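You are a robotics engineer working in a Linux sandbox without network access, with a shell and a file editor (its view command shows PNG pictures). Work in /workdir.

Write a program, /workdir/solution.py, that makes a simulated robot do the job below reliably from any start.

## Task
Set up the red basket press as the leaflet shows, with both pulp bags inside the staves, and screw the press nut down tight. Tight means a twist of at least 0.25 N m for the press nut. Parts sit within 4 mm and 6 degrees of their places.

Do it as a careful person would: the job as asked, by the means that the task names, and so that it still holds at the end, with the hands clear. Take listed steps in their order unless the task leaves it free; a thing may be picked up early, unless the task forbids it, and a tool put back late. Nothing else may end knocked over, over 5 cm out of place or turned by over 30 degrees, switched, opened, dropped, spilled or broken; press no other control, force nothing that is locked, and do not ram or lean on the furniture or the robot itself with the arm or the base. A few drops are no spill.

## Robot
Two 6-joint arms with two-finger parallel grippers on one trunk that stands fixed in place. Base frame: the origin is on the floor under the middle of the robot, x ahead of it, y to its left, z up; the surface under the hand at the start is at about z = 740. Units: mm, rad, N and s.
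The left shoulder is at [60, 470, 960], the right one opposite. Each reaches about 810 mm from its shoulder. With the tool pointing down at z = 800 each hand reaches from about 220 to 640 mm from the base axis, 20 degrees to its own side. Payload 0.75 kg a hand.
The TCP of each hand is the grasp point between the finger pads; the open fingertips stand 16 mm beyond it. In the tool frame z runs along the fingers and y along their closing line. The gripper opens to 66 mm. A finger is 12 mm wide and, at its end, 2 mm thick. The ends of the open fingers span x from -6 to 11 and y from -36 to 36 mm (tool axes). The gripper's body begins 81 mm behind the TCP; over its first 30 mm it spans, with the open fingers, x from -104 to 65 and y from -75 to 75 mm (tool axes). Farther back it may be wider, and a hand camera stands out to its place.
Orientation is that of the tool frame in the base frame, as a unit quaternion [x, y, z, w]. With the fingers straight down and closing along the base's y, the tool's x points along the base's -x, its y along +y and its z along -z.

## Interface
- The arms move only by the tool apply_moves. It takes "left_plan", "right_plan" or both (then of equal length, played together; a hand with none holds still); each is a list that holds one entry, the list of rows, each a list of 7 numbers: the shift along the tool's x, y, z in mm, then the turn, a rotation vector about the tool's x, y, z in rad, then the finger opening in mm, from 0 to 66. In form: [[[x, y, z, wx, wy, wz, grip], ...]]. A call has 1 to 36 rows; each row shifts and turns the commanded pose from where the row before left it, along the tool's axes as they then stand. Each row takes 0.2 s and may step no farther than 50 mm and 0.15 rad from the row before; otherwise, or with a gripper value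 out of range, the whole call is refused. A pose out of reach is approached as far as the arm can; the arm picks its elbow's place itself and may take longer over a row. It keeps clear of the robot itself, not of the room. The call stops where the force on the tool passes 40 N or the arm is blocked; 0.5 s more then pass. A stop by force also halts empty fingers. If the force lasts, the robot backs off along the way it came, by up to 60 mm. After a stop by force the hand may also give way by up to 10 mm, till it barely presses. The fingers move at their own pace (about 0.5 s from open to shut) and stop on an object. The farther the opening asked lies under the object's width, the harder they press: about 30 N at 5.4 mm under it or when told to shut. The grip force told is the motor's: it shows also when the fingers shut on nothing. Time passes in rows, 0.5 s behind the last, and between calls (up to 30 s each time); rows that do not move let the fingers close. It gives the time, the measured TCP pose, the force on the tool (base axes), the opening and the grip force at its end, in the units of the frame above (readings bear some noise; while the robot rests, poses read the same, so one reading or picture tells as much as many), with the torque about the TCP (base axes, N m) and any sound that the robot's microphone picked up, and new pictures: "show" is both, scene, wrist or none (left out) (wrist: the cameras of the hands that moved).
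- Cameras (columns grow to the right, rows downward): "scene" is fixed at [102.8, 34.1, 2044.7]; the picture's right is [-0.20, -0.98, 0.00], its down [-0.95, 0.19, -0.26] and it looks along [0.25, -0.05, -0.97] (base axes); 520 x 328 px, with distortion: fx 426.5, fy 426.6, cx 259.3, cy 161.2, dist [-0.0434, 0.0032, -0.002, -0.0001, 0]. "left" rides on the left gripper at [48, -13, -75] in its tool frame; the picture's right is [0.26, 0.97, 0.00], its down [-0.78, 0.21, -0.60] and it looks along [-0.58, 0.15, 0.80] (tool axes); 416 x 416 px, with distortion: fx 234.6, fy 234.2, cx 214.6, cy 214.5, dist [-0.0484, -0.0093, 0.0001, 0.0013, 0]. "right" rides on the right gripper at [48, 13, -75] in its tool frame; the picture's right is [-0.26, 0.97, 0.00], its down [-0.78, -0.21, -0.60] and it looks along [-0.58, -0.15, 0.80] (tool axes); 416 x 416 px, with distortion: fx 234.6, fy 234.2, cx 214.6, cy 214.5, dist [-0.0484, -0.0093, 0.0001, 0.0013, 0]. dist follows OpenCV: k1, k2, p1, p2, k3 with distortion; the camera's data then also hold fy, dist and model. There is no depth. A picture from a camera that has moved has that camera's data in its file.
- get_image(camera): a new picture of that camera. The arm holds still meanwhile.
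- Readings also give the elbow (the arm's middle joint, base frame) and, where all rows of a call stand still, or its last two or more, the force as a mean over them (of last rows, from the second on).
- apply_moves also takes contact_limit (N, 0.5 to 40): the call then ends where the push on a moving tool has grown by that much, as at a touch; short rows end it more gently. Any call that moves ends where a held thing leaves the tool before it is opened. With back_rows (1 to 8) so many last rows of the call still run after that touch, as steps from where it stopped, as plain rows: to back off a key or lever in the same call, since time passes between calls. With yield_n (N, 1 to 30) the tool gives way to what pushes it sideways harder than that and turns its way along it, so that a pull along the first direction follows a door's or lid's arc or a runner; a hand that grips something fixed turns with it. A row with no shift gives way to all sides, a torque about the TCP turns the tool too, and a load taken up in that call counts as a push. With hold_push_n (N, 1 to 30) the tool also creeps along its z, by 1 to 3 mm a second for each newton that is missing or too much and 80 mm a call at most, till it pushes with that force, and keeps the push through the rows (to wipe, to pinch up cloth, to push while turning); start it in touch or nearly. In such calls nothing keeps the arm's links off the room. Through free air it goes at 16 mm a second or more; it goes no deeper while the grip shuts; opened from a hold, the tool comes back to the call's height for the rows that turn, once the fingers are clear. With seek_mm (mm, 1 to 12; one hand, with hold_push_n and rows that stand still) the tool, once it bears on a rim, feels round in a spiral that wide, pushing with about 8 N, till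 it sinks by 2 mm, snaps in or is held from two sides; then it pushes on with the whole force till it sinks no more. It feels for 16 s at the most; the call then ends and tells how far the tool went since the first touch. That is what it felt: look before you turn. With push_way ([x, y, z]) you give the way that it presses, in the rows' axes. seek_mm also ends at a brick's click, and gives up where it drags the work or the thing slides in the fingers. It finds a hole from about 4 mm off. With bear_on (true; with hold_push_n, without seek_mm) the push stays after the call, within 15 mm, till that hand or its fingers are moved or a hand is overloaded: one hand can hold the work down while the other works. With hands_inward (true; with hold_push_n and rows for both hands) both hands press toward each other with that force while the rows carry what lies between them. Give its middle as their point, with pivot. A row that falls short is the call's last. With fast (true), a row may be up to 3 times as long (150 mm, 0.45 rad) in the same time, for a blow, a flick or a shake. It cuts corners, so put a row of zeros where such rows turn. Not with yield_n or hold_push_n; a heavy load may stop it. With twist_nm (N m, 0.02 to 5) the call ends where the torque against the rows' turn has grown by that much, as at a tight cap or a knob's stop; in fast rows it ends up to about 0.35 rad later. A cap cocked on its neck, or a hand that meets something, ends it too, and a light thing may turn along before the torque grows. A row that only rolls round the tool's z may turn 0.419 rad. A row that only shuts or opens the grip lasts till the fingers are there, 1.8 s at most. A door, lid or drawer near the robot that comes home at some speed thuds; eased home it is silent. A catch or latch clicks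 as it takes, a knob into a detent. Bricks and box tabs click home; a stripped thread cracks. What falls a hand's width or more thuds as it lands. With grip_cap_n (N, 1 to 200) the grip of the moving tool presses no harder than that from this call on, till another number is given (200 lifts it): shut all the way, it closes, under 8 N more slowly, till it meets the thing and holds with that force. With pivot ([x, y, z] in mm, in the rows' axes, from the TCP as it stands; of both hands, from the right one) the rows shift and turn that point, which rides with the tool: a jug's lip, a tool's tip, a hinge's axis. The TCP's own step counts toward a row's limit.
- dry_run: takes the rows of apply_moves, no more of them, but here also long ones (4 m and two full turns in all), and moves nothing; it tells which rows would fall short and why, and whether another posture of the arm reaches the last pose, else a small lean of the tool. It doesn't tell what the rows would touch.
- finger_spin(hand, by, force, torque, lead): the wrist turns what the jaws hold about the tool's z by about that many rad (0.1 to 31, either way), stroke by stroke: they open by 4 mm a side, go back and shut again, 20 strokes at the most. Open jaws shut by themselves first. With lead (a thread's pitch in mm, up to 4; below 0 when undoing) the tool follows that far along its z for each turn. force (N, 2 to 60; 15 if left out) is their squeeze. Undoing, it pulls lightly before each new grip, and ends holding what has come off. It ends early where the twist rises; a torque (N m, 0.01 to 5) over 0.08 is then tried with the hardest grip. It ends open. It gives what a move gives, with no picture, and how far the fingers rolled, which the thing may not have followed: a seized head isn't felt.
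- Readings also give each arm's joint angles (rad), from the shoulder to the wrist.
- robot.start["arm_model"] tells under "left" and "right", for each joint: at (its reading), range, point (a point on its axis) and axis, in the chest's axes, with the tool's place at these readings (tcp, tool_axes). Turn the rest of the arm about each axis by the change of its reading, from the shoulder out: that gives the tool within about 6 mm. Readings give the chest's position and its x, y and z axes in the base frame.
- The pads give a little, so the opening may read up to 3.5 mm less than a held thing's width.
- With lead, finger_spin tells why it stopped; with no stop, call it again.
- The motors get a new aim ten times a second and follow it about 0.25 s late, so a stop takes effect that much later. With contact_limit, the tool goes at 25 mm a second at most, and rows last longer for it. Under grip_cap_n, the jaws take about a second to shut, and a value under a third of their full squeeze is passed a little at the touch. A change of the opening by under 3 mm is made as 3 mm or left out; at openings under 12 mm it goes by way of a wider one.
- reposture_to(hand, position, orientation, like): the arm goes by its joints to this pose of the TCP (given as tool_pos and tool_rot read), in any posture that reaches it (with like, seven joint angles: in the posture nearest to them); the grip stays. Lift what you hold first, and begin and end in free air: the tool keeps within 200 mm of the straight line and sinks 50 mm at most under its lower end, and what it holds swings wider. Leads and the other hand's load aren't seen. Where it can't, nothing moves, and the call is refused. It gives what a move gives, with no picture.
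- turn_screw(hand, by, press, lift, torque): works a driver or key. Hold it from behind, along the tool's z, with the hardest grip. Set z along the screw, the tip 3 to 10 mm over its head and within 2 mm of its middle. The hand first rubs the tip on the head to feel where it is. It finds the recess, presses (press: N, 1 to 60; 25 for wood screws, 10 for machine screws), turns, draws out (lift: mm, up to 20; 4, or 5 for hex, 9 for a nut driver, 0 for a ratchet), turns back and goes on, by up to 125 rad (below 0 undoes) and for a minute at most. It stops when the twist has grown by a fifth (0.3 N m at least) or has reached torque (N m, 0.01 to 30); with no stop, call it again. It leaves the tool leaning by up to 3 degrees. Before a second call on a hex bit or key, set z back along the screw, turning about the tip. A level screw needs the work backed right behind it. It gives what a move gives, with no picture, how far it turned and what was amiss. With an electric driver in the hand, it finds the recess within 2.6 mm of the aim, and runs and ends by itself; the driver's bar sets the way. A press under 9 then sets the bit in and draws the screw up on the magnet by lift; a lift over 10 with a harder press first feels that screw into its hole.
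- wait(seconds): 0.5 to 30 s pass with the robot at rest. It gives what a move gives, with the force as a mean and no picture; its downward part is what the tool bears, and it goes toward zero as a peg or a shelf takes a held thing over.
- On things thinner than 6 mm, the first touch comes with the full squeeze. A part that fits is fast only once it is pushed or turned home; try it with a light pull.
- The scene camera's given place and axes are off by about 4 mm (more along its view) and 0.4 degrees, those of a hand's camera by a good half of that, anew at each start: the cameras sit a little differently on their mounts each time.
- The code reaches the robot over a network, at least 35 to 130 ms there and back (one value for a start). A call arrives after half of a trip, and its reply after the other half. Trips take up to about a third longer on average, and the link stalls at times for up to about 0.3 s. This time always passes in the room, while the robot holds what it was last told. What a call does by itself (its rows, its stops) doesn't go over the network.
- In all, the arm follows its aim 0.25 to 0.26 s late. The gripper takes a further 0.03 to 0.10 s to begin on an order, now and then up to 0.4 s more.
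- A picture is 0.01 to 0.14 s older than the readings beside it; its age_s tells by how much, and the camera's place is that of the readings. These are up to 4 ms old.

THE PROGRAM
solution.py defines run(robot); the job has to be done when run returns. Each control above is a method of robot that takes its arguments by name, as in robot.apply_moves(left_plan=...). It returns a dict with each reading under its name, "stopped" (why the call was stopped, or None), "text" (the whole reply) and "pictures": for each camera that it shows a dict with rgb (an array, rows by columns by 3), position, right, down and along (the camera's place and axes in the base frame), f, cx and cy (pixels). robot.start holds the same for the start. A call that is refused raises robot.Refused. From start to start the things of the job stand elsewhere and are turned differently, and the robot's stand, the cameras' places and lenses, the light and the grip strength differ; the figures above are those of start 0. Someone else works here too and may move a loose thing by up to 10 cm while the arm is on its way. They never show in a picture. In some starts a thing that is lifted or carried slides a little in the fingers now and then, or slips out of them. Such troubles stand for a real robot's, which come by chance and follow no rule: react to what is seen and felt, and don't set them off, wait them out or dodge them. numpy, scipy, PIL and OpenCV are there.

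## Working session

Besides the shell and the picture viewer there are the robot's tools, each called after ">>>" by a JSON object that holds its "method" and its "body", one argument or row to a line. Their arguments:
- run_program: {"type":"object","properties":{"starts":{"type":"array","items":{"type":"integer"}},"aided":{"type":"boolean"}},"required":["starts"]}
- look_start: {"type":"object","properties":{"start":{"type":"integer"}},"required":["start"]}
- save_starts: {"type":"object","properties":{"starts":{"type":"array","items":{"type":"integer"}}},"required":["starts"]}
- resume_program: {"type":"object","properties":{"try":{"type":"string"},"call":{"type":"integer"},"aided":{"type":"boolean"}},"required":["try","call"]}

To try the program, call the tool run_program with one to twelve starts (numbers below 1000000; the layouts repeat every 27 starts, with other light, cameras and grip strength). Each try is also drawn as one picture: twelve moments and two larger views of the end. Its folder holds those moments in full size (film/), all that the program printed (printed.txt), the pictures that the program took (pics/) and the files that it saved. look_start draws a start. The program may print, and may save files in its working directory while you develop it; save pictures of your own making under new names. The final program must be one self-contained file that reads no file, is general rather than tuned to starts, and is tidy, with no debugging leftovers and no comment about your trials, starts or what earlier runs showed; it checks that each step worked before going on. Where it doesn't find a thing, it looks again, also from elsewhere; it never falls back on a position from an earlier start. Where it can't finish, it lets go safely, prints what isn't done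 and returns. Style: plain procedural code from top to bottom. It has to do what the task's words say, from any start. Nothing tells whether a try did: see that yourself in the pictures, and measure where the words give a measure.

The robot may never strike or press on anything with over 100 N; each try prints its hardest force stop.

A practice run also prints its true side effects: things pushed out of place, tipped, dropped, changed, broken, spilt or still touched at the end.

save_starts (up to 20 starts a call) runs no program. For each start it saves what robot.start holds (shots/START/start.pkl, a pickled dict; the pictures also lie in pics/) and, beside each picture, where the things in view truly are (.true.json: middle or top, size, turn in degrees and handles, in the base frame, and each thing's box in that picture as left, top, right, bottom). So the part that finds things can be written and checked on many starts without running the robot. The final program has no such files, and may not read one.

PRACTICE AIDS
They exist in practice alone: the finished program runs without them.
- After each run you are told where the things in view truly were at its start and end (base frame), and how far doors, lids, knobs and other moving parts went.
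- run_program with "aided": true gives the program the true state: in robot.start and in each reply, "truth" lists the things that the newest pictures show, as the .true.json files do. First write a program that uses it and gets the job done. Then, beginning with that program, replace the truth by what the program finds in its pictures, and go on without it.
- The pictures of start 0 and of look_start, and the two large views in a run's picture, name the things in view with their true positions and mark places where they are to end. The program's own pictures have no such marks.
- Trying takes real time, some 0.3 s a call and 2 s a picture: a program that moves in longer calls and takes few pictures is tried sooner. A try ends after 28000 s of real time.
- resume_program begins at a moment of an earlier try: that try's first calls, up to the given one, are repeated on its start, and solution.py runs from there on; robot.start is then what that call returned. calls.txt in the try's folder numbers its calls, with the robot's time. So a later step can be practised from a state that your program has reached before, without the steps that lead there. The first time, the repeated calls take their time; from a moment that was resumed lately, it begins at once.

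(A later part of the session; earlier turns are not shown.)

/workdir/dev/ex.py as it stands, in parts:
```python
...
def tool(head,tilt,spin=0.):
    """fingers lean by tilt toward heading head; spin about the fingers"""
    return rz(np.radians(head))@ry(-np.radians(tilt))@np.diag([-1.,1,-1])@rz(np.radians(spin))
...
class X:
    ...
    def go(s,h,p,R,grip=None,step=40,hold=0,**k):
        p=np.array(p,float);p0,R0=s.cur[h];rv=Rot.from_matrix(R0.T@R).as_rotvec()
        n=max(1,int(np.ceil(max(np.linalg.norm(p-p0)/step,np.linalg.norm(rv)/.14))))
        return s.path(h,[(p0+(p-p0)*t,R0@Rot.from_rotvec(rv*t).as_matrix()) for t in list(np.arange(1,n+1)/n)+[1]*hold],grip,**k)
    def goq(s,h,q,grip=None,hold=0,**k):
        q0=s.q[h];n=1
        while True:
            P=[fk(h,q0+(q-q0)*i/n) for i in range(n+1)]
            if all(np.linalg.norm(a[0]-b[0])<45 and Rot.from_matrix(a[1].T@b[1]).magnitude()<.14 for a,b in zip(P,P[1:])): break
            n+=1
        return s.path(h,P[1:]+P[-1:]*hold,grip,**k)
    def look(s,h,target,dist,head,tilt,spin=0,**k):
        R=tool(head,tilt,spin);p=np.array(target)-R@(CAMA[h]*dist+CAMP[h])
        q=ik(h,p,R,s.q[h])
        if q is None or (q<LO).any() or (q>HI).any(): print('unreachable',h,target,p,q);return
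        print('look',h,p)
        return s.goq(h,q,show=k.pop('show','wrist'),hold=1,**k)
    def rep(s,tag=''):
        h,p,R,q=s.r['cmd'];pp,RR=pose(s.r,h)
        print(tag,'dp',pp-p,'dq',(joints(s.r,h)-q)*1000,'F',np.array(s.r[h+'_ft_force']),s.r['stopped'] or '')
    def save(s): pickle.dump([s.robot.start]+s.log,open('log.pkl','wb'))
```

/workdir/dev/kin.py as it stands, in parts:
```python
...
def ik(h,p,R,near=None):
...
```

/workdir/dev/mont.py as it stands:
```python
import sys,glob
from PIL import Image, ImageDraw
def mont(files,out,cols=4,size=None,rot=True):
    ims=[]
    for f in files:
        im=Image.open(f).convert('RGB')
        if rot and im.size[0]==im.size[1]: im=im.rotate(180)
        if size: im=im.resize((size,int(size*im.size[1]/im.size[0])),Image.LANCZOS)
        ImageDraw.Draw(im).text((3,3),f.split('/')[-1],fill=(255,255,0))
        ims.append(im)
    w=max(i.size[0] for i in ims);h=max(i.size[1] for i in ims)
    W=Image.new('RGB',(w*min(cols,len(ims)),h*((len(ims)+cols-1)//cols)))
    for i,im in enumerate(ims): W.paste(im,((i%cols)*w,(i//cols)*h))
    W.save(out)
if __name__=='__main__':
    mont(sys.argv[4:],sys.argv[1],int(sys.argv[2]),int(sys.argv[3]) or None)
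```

```bash
cd /workdir; head -64 runs/005_start0/printed.txt | cut -c1-260; python3 -c "
import pickle;L=pickle.load(open('runs/005_start0/log.pkl','rb'));print(L[1]['cmd'][3])"
```

```text
every row is in reach dict_keys(['stopped', 'text', 'every row is in reach', 'pictures'])
right hand would fall short: row 1 (row 1: the arm is stretched; short by 368.0 mm and 0.0 rad; no clear posture reaches the last pose from here)
home dp [-3.6  4.2 -8.1] dq [ 8.73 14.87  6.17 18.28 -6.09 -4.48] F [2.9 0.7 0.5] 
joint 0
  20   21.7 dp [-1.82  0.94 -8.3 ] dq [ 1.73 14.87  6.17 18.28 -6.09 -7.48] F [ 0.4 -0.2 -2. ] 
  25   22.7 dp [-1.67  0.27 -8.1 ] dq [ -2.27  12.87   6.17  28.28  -4.09 -18.48] F [ 1.3  0.7 -0.5] 
  30   28.7 dp [-1.51  0.3  -7.9 ] dq [ -1.27  12.87   6.17  25.28  -6.09 -18.48] F [ 0.6  0.6 -0.8] 
  35   33.7 dp [-1.44 -0.16 -7.9 ] dq [-1.27 12.87  6.17 14.28 -4.09 -4.48] F [ 1.7 -0.1 -1.1] 
  40   35.7 dp [-0.77 -1.32 -7.8 ] dq [ -4.27  12.87   6.17  27.28  -4.09 -16.48] F [ 1.1  1.5 -1.3] 
  35   35.7 dp [-2.64  1.94 -7.8 ] dq [  0.73  12.87   6.17  39.28  -4.09 -32.48] F [ 1.7  0.9 -0.1] 
  30   35.7 dp [-3.71  2.7  -8.1 ] dq [  5.73  12.87   6.17  23.28  -1.09 -19.48] F [ 0.9  0.5 -1.2] 
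  25   28.7 dp [-3.67  2.57 -8.2 ] dq [  3.73  12.87   6.17  34.28   0.91 -25.48] F [-0.1  0.2 -1. ] 
  20   19.7 dp [-3.52  2.24 -8.  ] dq [ -0.27  12.87   6.17  49.28   0.91 -44.48] F [ 1.1  0.  -1.5] 
  15   17.7 dp [-4.95  2.42 -8.7 ] dq [  2.73  12.87   6.17  37.28   7.91 -35.48] F [-0.2  0.6 -2. ] 
  10   15.7 dp [-4.38  2.61 -8.3 ] dq [  5.73  10.87   6.17  18.28   3.91 -11.48] F [ 0.9  0.6 -1.5] 
   5    7.7 dp [-3.69  1.8  -8.  ] dq [  2.73  10.87   6.17  34.28   3.91 -25.48] F [ 1.   0.6 -1.2] 
   0    0.7 dp [-3.5  2.2 -7.7] dq [  0.73  10.87   6.17  49.28   3.91 -37.48] F [ 1.9  1.3 -0.6] 
 -10   -8.3 dp [-3.48  2.41 -7.3 ] dq [  1.73  10.87   6.17  42.28   2.91 -37.48] F [-0.3  0.2 -0.4] 
 -20  -20.3 dp [-2.92  2.04 -7.3 ] dq [ -0.27  10.87   5.17  49.28   2.91 -40.48] F [-0.6 -0.4  0.1] 
 -40  -38.3 dp [-3.56  2.37 -7.6 ] dq [  1.73  10.87   5.17  39.28   5.91 -30.48] F [ 0.5 -0.2 -0.8] 
   0   -3.3 dp [-1.2 -0.2 -6.6] dq [ -3.27  10.87   5.17  28.28  -3.09 -25.48] F [ 0.6  0.1 -0.1] 
joint 1
  20   15.9 dp [-1.24  0.03  0.68] dq [ -3.27  -4.13   5.17  30.28  -3.09 -25.48] F [-0.8 -1.2  0.6] 
  25   21.9 dp [-0.84  0.18  0.35] dq [ -3.27  -3.13   5.17  28.28  -3.09 -23.48] F [-0.5 -2.1  1.2] 
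  30   24.9 dp [-0.64  0.03  1.32] dq [ -3.27  -5.13   5.17  27.28  -4.09 -21.48] F [-0.3 -0.9 -0.1] 
  35   29.9 dp [-0.63 -0.11  1.48] dq [ -3.27  -5.13   6.17  27.28  -6.09 -21.48] F [ 0.1 -0.6  1.6] 
  40   33.9 dp [-2.2   0.25  0.25] dq [ -3.27  -6.13   6.17  34.28   2.91 -19.48] F [-1.6 -0.5  0.4] 
  35   33.9 dp [-2.83  0.09 -2.32] dq [ -3.27  -1.13   5.17  34.28   5.91 -21.48] F [-0.8 -0.4 -0.5] 
  30   33.9 dp [-2.44 -0.17 -4.48] dq [ -3.27   3.87   5.17  27.28   3.91 -16.48] F [ 0.1 -0.5 -0.6] 
  25   33.9 dp [-2.94  0.28 -6.85] dq [ -3.27   8.87   5.17  35.28   5.91 -19.48] F [ 0.2  1.3 -1. ] 
  20   33.9 dp [-2.74  0.23 -8.52] dq [ -3.27  13.87   5.17  37.28   3.91 -26.48] F [ 0.7  0.3 -0.1] 
  15   28.9 dp [-2.62  0.19 -8.49] dq [ -3.27  13.87   5.17  34.28   3.91 -26.48] F [ 2.4  0.3 -1.3] 
  10   22.9 dp [-2.49 -0.14 -8.46] dq [ -3.27  12.87   5.17  32.28   3.91 -26.48] F [ 2.   0.8 -1.9] 
   5   22.9 dp [ -2.95  -0.27 -10.93] dq [ -3.27  17.87   5.17  32.28   5.91 -26.48] F [ 0.6  0.9 -2.3] 
   0   14.9 dp [-3.2  1.1 -9.1] dq [ -3.27  14.87   5.17  49.28   5.91 -40.48] F [ 1.   0.9 -1.4] 
 -10    5.9 dp [-2.17  0.57 -9.24] dq [ -3.27  15.87   5.17  41.28   2.91 -40.48] F [ 2.  -0.2 -0.3] 
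 -20   -4.1 dp [-2.09  0.65 -8.98] dq [ -3.27  15.87   5.17  39.28   0.91 -35.48] F [ 2.   1.1 -0.3] 
 -40  -25.1 dp [-2.02  0.59 -8.27] dq [ -3.27  14.87   5.17  41.28   2.91 -30.48] F [ 0.9  0.7 -1.2] 
   0   -8.1 dp [-2.2  0.8  2.2] dq [ -3.27  -8.13   5.17  41.28   2.91 -30.48] F [-0.9 -0.1  0. ] 
joint 2
  20   17.2 dp [0.39 2.47 3.49] dq [ -3.27  -4.13  -2.83  48.28  -1.09 -37.48] F [0.8 0.2 0.5] 
  25   22.2 dp [0.48 2.17 3.6 ] dq [ -3.27  -4.13  -2.83  42.28   0.91 -39.48] F [ 0.2 -0.2  0.6] 
  30   33.2 dp [-0.42  1.58  1.89] dq [ -3.27  -4.13   3.17  44.28  -6.09 -40.48] F [1.6 0.9 0.9] 
  35   34.2 dp [-0.31  1.99  2.58] dq [ -3.27  -4.13  -0.83  46.28   0.91 -37.48] F [-0.3 -0.5  1. ] 
  40   36.2 dp [0.51 1.71 3.26] dq [ -3.27  -3.13  -3.83  37.28   0.91 -37.48] F [-0.2  0.3  0.1] 
  35   36.2 dp [-1.11  0.49 -0.22] dq [ -3.27  -1.13   1.17  28.28   3.91 -21.48] F [ 0.4 -0.4  0.5] 
  30   36.2 dp [-2.42 -0.42 -2.21] dq [ -3.27  -1.13   6.17  23.28   3.91 -14.48] F [-1.3  0.3 -0.7] 
  25   34.2 dp [-3.72 -0.83 -3.3 ] dq [ -1.27  -1.13   9.17  20.28   5.91 -11.48] F [-2.4 -1.3  0. ] 
  20   33.2 dp [-4.61 -0.83 -4.91] dq [ -1.27  -1.13  13.17  25.28   3.91 -11.48] F [-1.3 -0.7  0.4] 
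  15   24.2 dp [-4.3  -0.43 -4.02] dq [ -1.27  -1.13   9.17  30.28   9.91 -19.48] F [-1.1 -0.8 -0.1] 
  10   22.2 dp [-3.67 -0.02 -3.64] dq [ -1.27  -1.13  12.17  34.28  -1.09 -23.48] F [-0.8 -0.5 -0.5] 
   5   17.2 dp [-4.34 -0.21 -4.06] dq [ -1.27  -1.13  12.17  34.28   3.91 -23.48] F [-2.3  0.4 -0.7] 
   0   12.2 dp [-4.9 -0.4 -4.7] dq [ -1.27  -1.13  12.17  34.28   7.91 -23.48] F [-2.4 -0.2 -0.6] 
 -10    3.2 dp [-4.99 -0.76 -5.19] dq [ -1.27  -1.13  13.17  32.28   5.91 -23.48] F [-0.4 -0.8 -0.5] 
 -20   -3.8 dp [-5.45 -1.   -5.92] dq [ -1.27  -1.13  16.17  28.28   3.91 -21.48] F [-1.5 -0.4 -1.3] 
 -40  -24.8 dp [-4.66 -0.83 -5.35] dq [ -1.27  -1.13  15.17  28.28   2.91 -21.48] F [-1.2 -0.8 -0.6] 
   0   -1.8 dp [0.4 2.5 2.3] dq [ -1.27  -1.13  -1.83  46.28  -3.09 -40.48] F [-0.1  0.9  1. ] 
joint 3
  20   74.3 dp [0.17 0.7  1.3 ] dq [ -3.27  -1.13  -1.83  34.28   2.91 -28.48] F [-0.3 -0.3  0.5] 
  25   86.3 dp [0.13 0.87 0.91] dq [ -3.27  -1.13  -1.83  36.28   2.91 -33.48] F [-0.3  0.3  1. ] 
  30   88.3 dp [0.39 0.44 0.82] dq [ -3.27  -1.13  -0.83  28.28   2.91 -30.48] F [0.5 0.4 0.9] 
  35  117.3 dp [0.24 1.51 1.02] dq [ -3.27  -1.13  -0.83  47.28   0.91 -37.48] F [-0.1  0.7  1. ] 
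  40  107.3 dp [0.39 0.48 0.81] dq [ -3.27  -1.13  -0.83  27.28   0.91 -19.48] F [ 0.2 -1.2  0.5] 
  35  107.3 dp [-0.06  1.11  0.82] dq [ -3.27  -1.13  -0.83  37.28   0.91 -26.48] F [0.5 0.8 0.8] 
[ 0.46726544  0.09012541  2.00583059  0.10571704  0.35008639 -0.14252073]
```

```bash
cd /workdir; cat > dev/e3.py <<'EOF'
def run(robot):
    x=X(robot);t0=time.time()
    h='right'
    B=np.array([478,-109,770.])
    for i in range(5):
        x.go(h,*x.cur[h]);x.rep('zero')
    print('t',time.time()-t0)
    x.look(h,B,420,40,0)
    x.look(h,B,330,40,-15)
    x.look(h,B,300,40,10)
    x.look(h,B,300,0,10)
    x.look(h,B,300,90,10)
    x.look(h,B+[0,0,20],300,40,25)
    x.look(h,B+[-40,-35,0],170,40,15)
    x.look(h,B+[-40,-35,10],170,40,35)
    x.look(h,B+[0,0,140],220,40,35)
    x.look(h,B+[0,0,130],420,40,10)
    x.look(h,[539,-271,760],330,20,0)
    x.look(h,[539,-271,760],200,20,0)
    x.look(h,[539,-271,760],200,20,25)
    x.look(h,[339,-257,770],330,20,0)
    x.look(h,[339,-257,770],190,20,0)
    x.look(h,[339,-257,770],330,20,0)
    x.look(h,[300,-480,760],300,0,0)
    x.look(h,[300,-480,760],160,0,0)
    x.look(h,[500,-440,760],350,0,0)
    print('t',time.time()-t0)
    h='left';S=[468,185,830]
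    x.look(h,S,400,-40,0)
    x.look(h,S,300,-40,0)
    x.look(h,S,280,-80,10)
    x.look(h,S,300,-10,10)
    x.look(h,[450,240,830],200,-80,20)
    x.look(h,[450,240,830],400,-80,20)
    x.goq('left',ik('left',np.array([380,130,1080.]),tool(-50,60)))
    x.look('right',[420,250,1110],400,80,55,show='both')
    x.look('right',[420,250,1110],330,80,55)
    x.save()
EOF
cat dev/kin.py dev/ex.py dev/e3.py > solution.py
```

```text
(no output)
```

>>> {"method": "run_program", "body": {
  "starts": [11],
  "aided": true
}}

```text
start 11: the program ran to its end; ended at 59 s after 33 calls; force stops 0; side effects: none; picture: runs/006_start11/film.png
truly, at the start (base frame, mm): oak stave middle [363.0, 219.0, 803.0], turned -81.0 degrees; oak stave middle [371.0, 170.0, 803.0], turned -81.0 degrees; oak stave middle [378.0, 120.0, 803.0], turned -81.0 degrees; oak stave middle [428.0, 229.0, 803.0], turned -81.0 degrees; oak stave middle [436.0, 180.0, 803.0], turned -81.0 degrees; oak stave middle [444.0, 131.0, 803.0], turned -81.0 degrees; oak stave middle [493.0, 240.0, 803.0], turned -81.0 degrees; oak stave middle [501.0, 190.0, 803.0], turned -81.0 degrees; oak stave middle [509.0, 141.0, 803.0], turned -81.0 degrees; oak stave middle [559.0, 250.0, 803.0], turned -81.0 degrees; oak stave middle [566.0, 201.0, 803.0], turned -81.0 degrees; oak stave middle [574.0, 151.0, 803.0], turned -81.0 degrees; pulp bag middle [314.0, -118.0, 775.0], turned -147.0 degrees; pulp bag middle [321.0, -372.0, 775.0], turned -7.0 degrees; iron hoop middle [539.0, -271.0, 751.0], turned 82.0 degrees; pressing plate middle [339.0, -257.0, 765.0], turned -28.0 degrees
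truly, at the end (base frame, mm): oak stave middle [363.0, 219.0, 803.0], turned -81.0 degrees; oak stave middle [371.0, 170.0, 803.0], turned -81.0 degrees; oak stave middle [378.0, 120.0, 803.0], turned -81.0 degrees; oak stave middle [428.0, 229.0, 803.0], turned -81.0 degrees; oak stave middle [436.0, 180.0, 803.0], turned -81.0 degrees; oak stave middle [444.0, 131.0, 803.0], turned -81.0 degrees; oak stave middle [493.0, 240.0, 803.0], turned -81.0 degrees; oak stave middle [501.0, 190.0, 803.0], turned -81.0 degrees; oak stave middle [509.0, 141.0, 803.0], turned -81.0 degrees; oak stave middle [559.0, 250.0, 803.0], turned -81.0 degrees; oak stave middle [566.0, 201.0, 803.0], turned -81.0 degrees; oak stave middle [574.0, 151.0, 803.0], turned -81.0 degrees; pulp bag middle [314.0, -118.0, 775.0], turned -147.0 degrees; pulp bag middle [321.0, -372.0, 775.0], turned -7.0 degrees; iron hoop middle [539.0, -271.0, 751.0], turned 82.0 degrees; pressing plate middle [339.0, -257.0, 765.0], turned -28.0 degrees
zero dp [0.1 0.1 0. ] dq [-1.   -0.05 -0.91  1.04 -0.6   0.13] F [1.2 1.6 1.6] 
zero dp [0.1 0.1 0. ] dq [-1.   -0.05 -0.91  1.04 -0.6   0.13] F [0.8 0.8 0.1] 
zero dp [0.1 0.1 0. ] dq [-1.   -0.05 -0.91  1.04 -0.6   0.13] F [0.4 1.7 0.3] 
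zero dp [ 0.1  0.1 -0.1] dq [ 1.   -0.05 -0.91  1.04 -0.6   0.13] F [1.6 0.8 0.7] 
zero dp [ 0.1  0.1 -0.1] dq [ 1.   -0.05 -0.91  1.04 -0.6   0.13] F [0.3 0.5 0.7] 
t 1.8350679874420166
look right [ 296.02 -196.43 1031.  ]
look right [ 385.9  -138.63  989.67]
look right [ 340.43 -182.66  910.61]
look right [325.26 -77.   910.61]
look right [ 446.   -261.74  910.61]
look right [ 316.53 -202.71  886.29]
look right [ 380.43 -175.99  815.83]
look right [ 371.41 -183.56  800.95]
look right [ 370.82 -172.83  947.08]
look right [ 263.58 -223.65 1123.07]
look right [ 391.76 -285.75  949.  ]
look right [ 469.29 -278.28  845.  ]
look right [ 441.52 -288.39  808.3 ]
look right [ 191.76 -271.75  959.  ]
look right [ 275.25 -263.71  847.  ]
look right [ 191.76 -271.75  959.  ]
look right [ 174. -448.  925.]
look right [ 255.2 -469.   813. ]
look right [ 345.  -400.5  965. ]
t 28.359606504440308
look left [ 296.84  267.27 1075.  ]
look left [350.91 241.48 995.  ]
look left [415.38 316.4  956.87]
look left [312.03 180.01 970.61]
look left [417.11 328.61 886.62]
look left [359.14 484.64 997.29]
look right [ 320.54  -43.42 1099.8 ]
look right [ 342.89   22.87 1100.94]
```

```bash
cd /workdir; R=runs/006_start11; cat $R/printed.txt | cut -c1-150| grep -v ^look; python3 dev/mont.py tmp/m.png 4 0 $(ls $R/pics/*right.png | tail -n +2 | head -12);  python3 dev/mont.py tmp/m2.png 4 0 $(ls $R/pics/*{right,left}.png | sort | tail -n +15| head -16)
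```

```text
zero dp [0.1 0.1 0. ] dq [-1.   -0.05 -0.91  1.04 -0.6   0.13] F [1.2 1.6 1.6] 
zero dp [0.1 0.1 0. ] dq [-1.   -0.05 -0.91  1.04 -0.6   0.13] F [0.8 0.8 0.1] 
zero dp [0.1 0.1 0. ] dq [-1.   -0.05 -0.91  1.04 -0.6   0.13] F [0.4 1.7 0.3] 
zero dp [ 0.1  0.1 -0.1] dq [ 1.   -0.05 -0.91  1.04 -0.6   0.13] F [1.6 0.8 0.7] 
zero dp [ 0.1  0.1 -0.1] dq [ 1.   -0.05 -0.91  1.04 -0.6   0.13] F [0.3 0.5 0.7] 
t 1.8350679874420166
t 28.359606504440308
```

View /workdir/tmp/m.png

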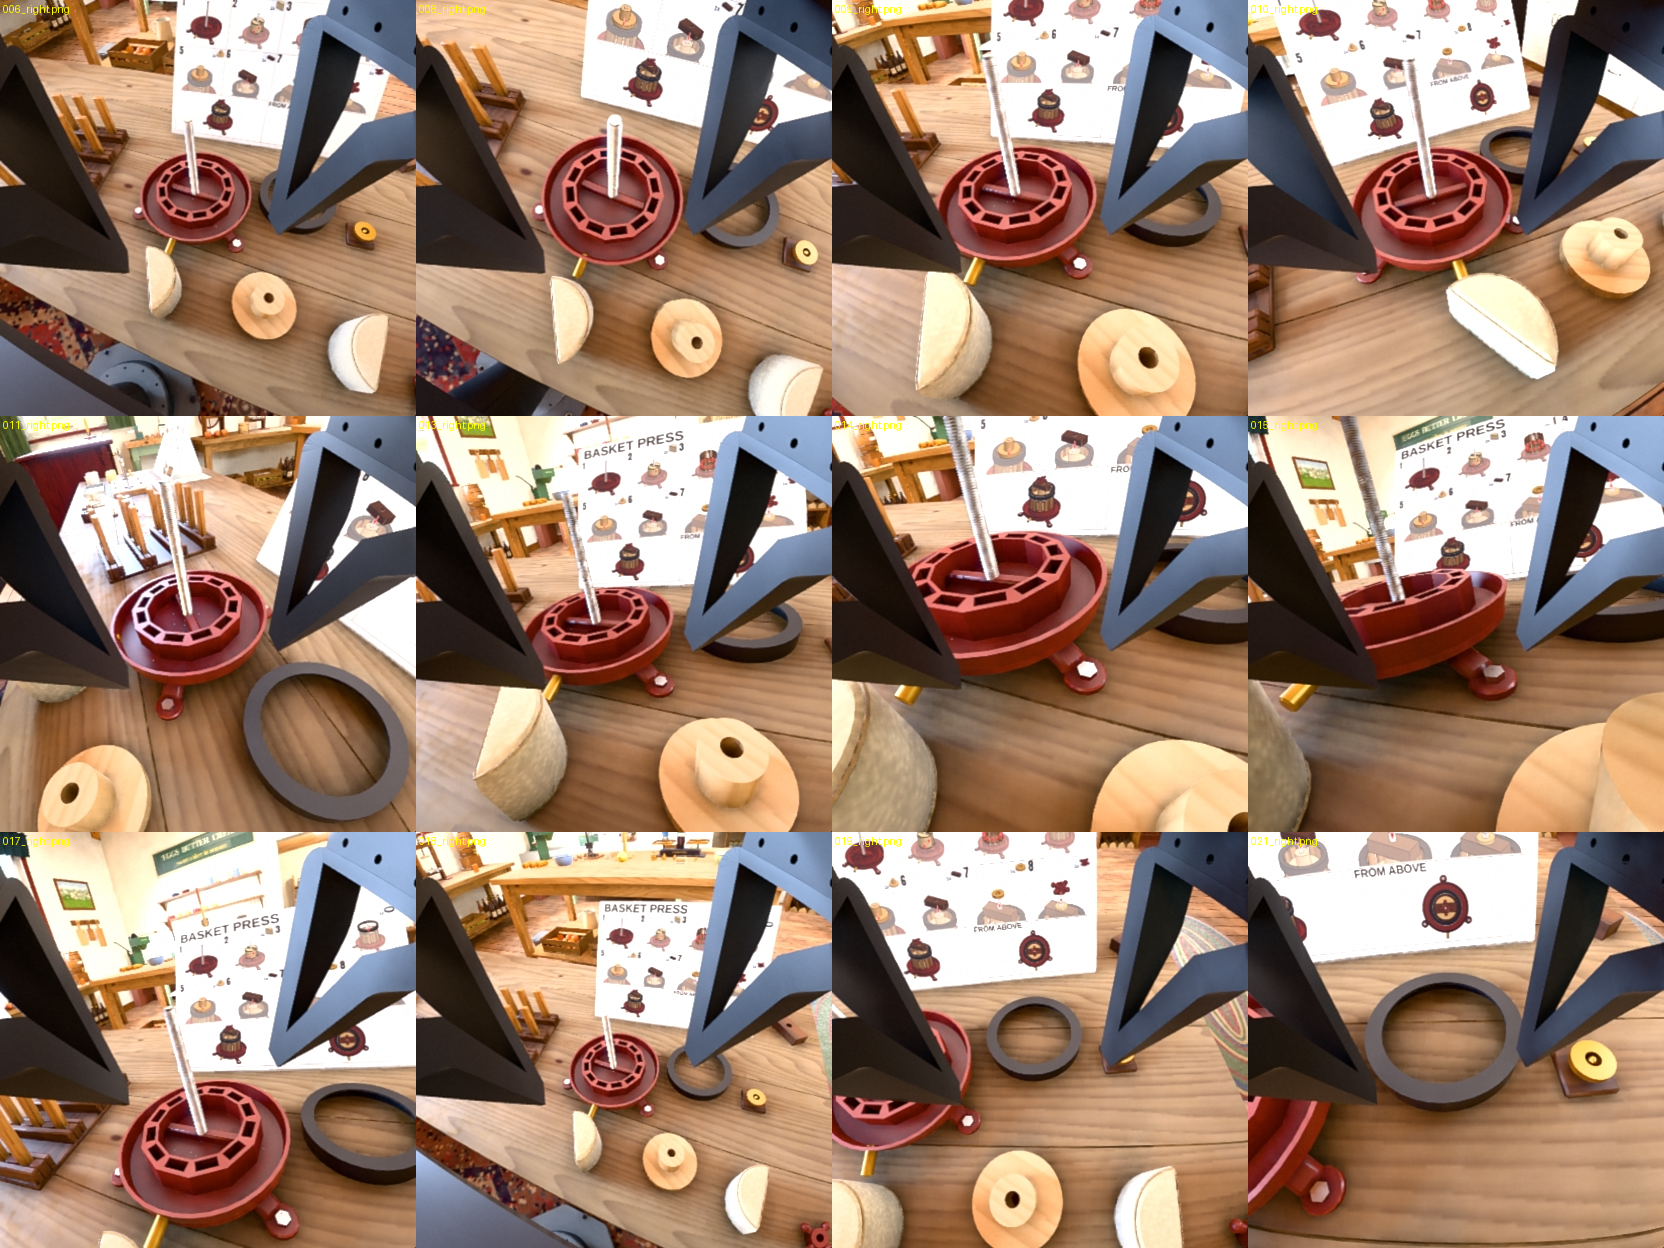

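View /workdir/tmp/m2.png

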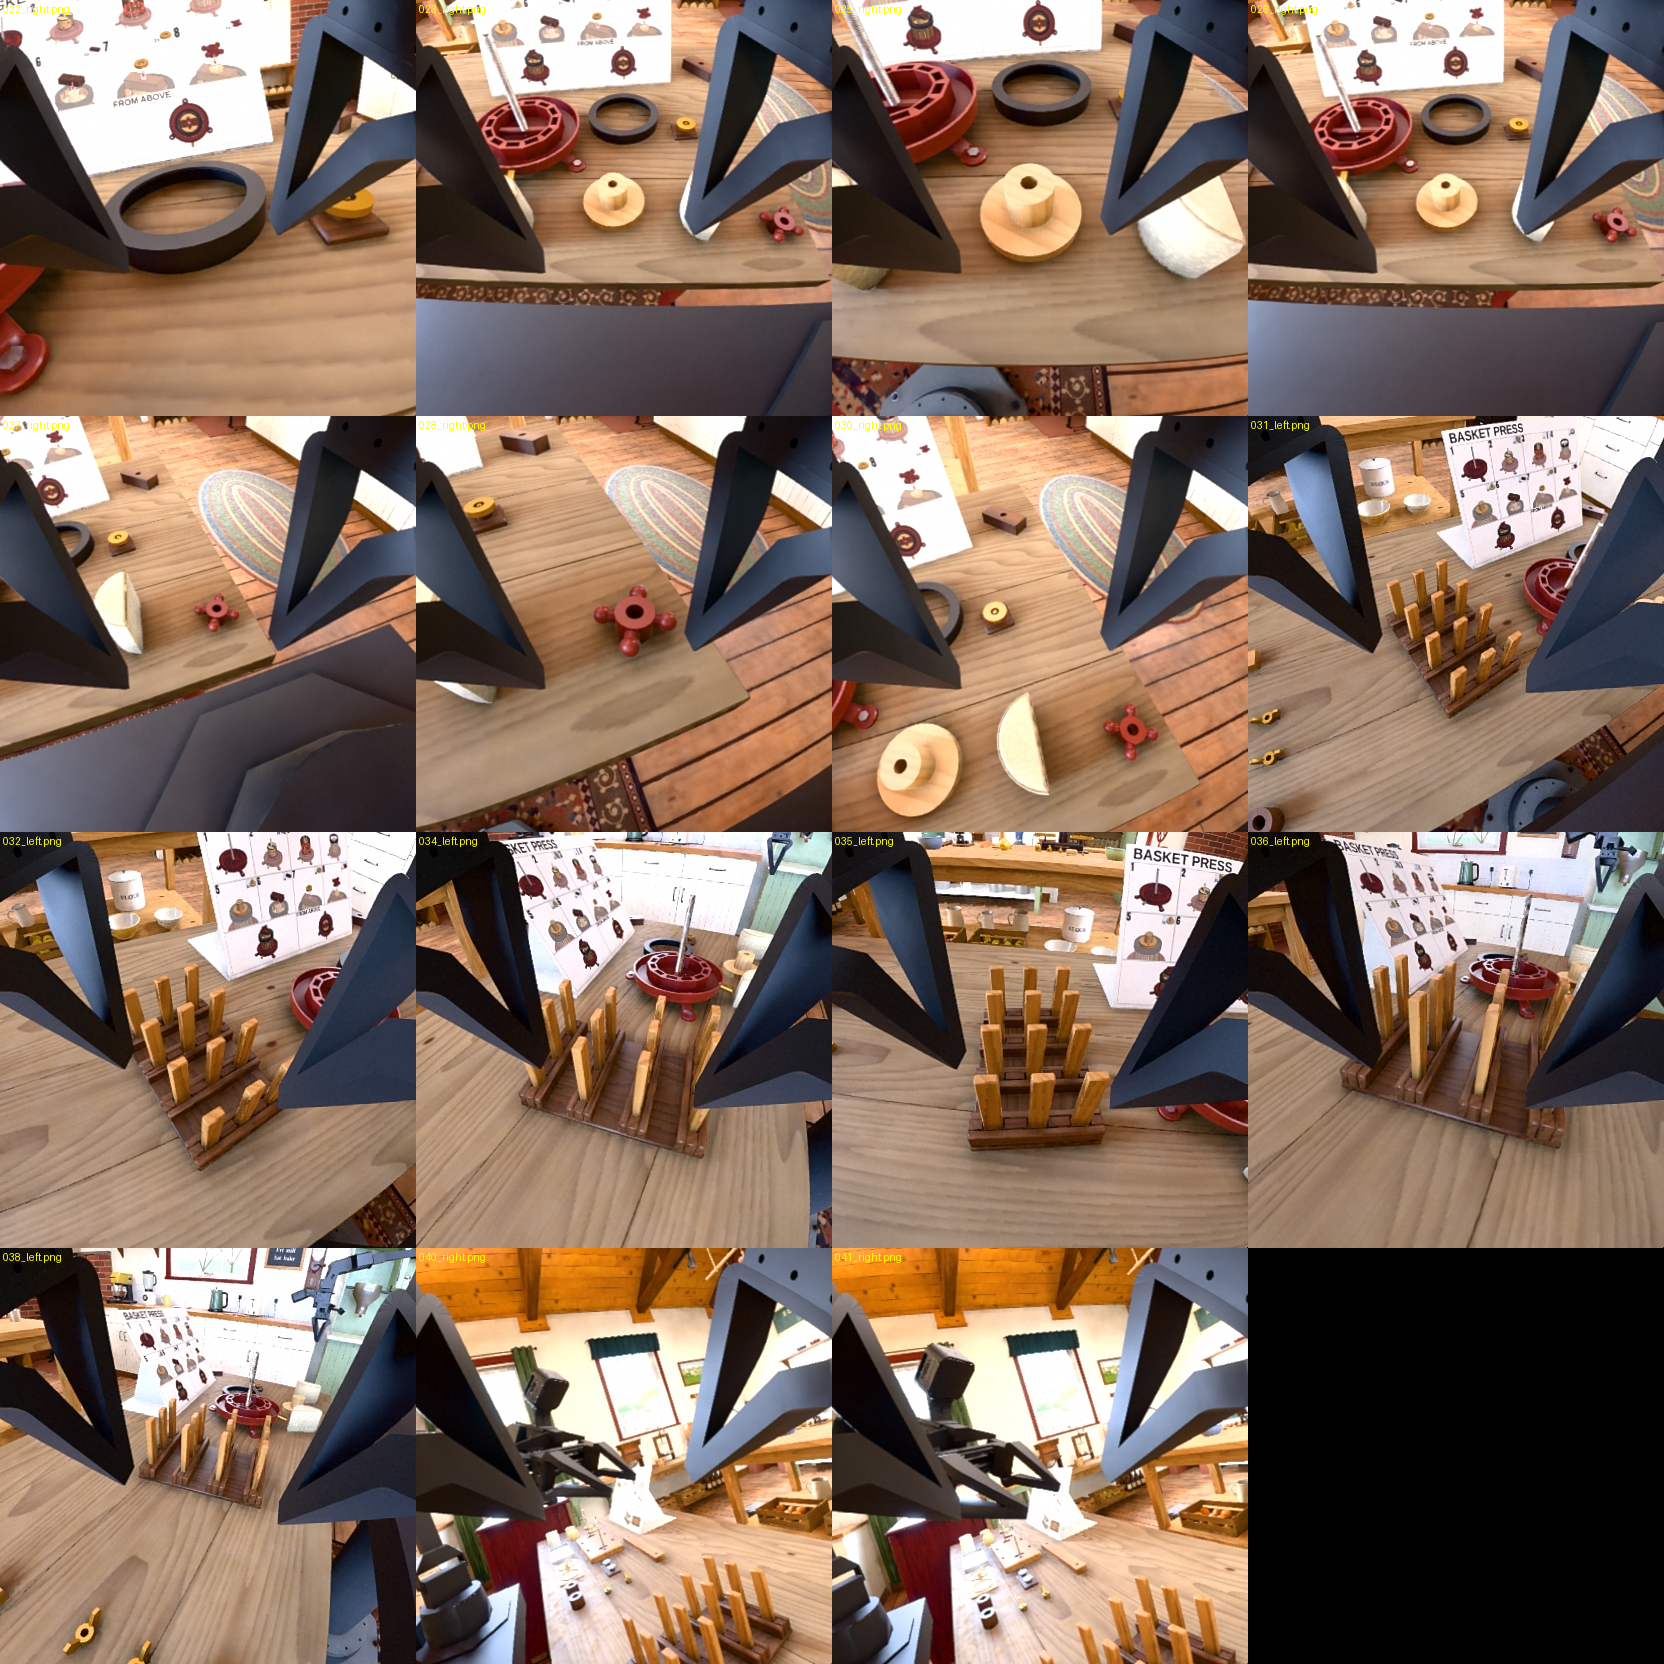

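```bash
cd /workdir; cat > dev/crop.py <<'EOF'
import sys
from PIL import Image
# usage: out cols scale file:x0,y0,w,h ... (coords in the 180-degree-rotated picture)
out,cols,sc=sys.argv[1],int(sys.argv[2]),float(sys.argv[3]);ims=[]
for a in sys.argv[4:]:
    f,b=a.split(':');x,y,w,h=map(int,b.split(','));im=Image.open(f).convert('RGB')
    if im.size[0]==im.size[1]: im=im.rotate(180)
    ims.append(im.crop((x,y,x+w,y+h)).resize((int(w*sc),int(h*sc)),Image.BICUBIC))
w=max(i.size[0] for i in ims);h=max(i.size[1] for i in ims)
W=Image.new('RGB',(w*min(cols,len(ims)),h*((len(ims)+cols-1)//cols)))
for i,im in enumerate(ims): W.paste(im,((i%cols)*w,(i//cols)*h))
W.save(out)
EOF
P=runs/006_start11/pics; python3 dev/crop.py tmp/m.png 3 3.4 $P/008_right.png:120,110,160,160 $P/014_right.png:100,100,160,160 $P/022_right.png:110,140,160,160 $P/028_right.png:130,130,160,160 $P/035_left.png:130,160,160,160 $P/022_right.png:256,140,160,160
```

```text
(no output)
```

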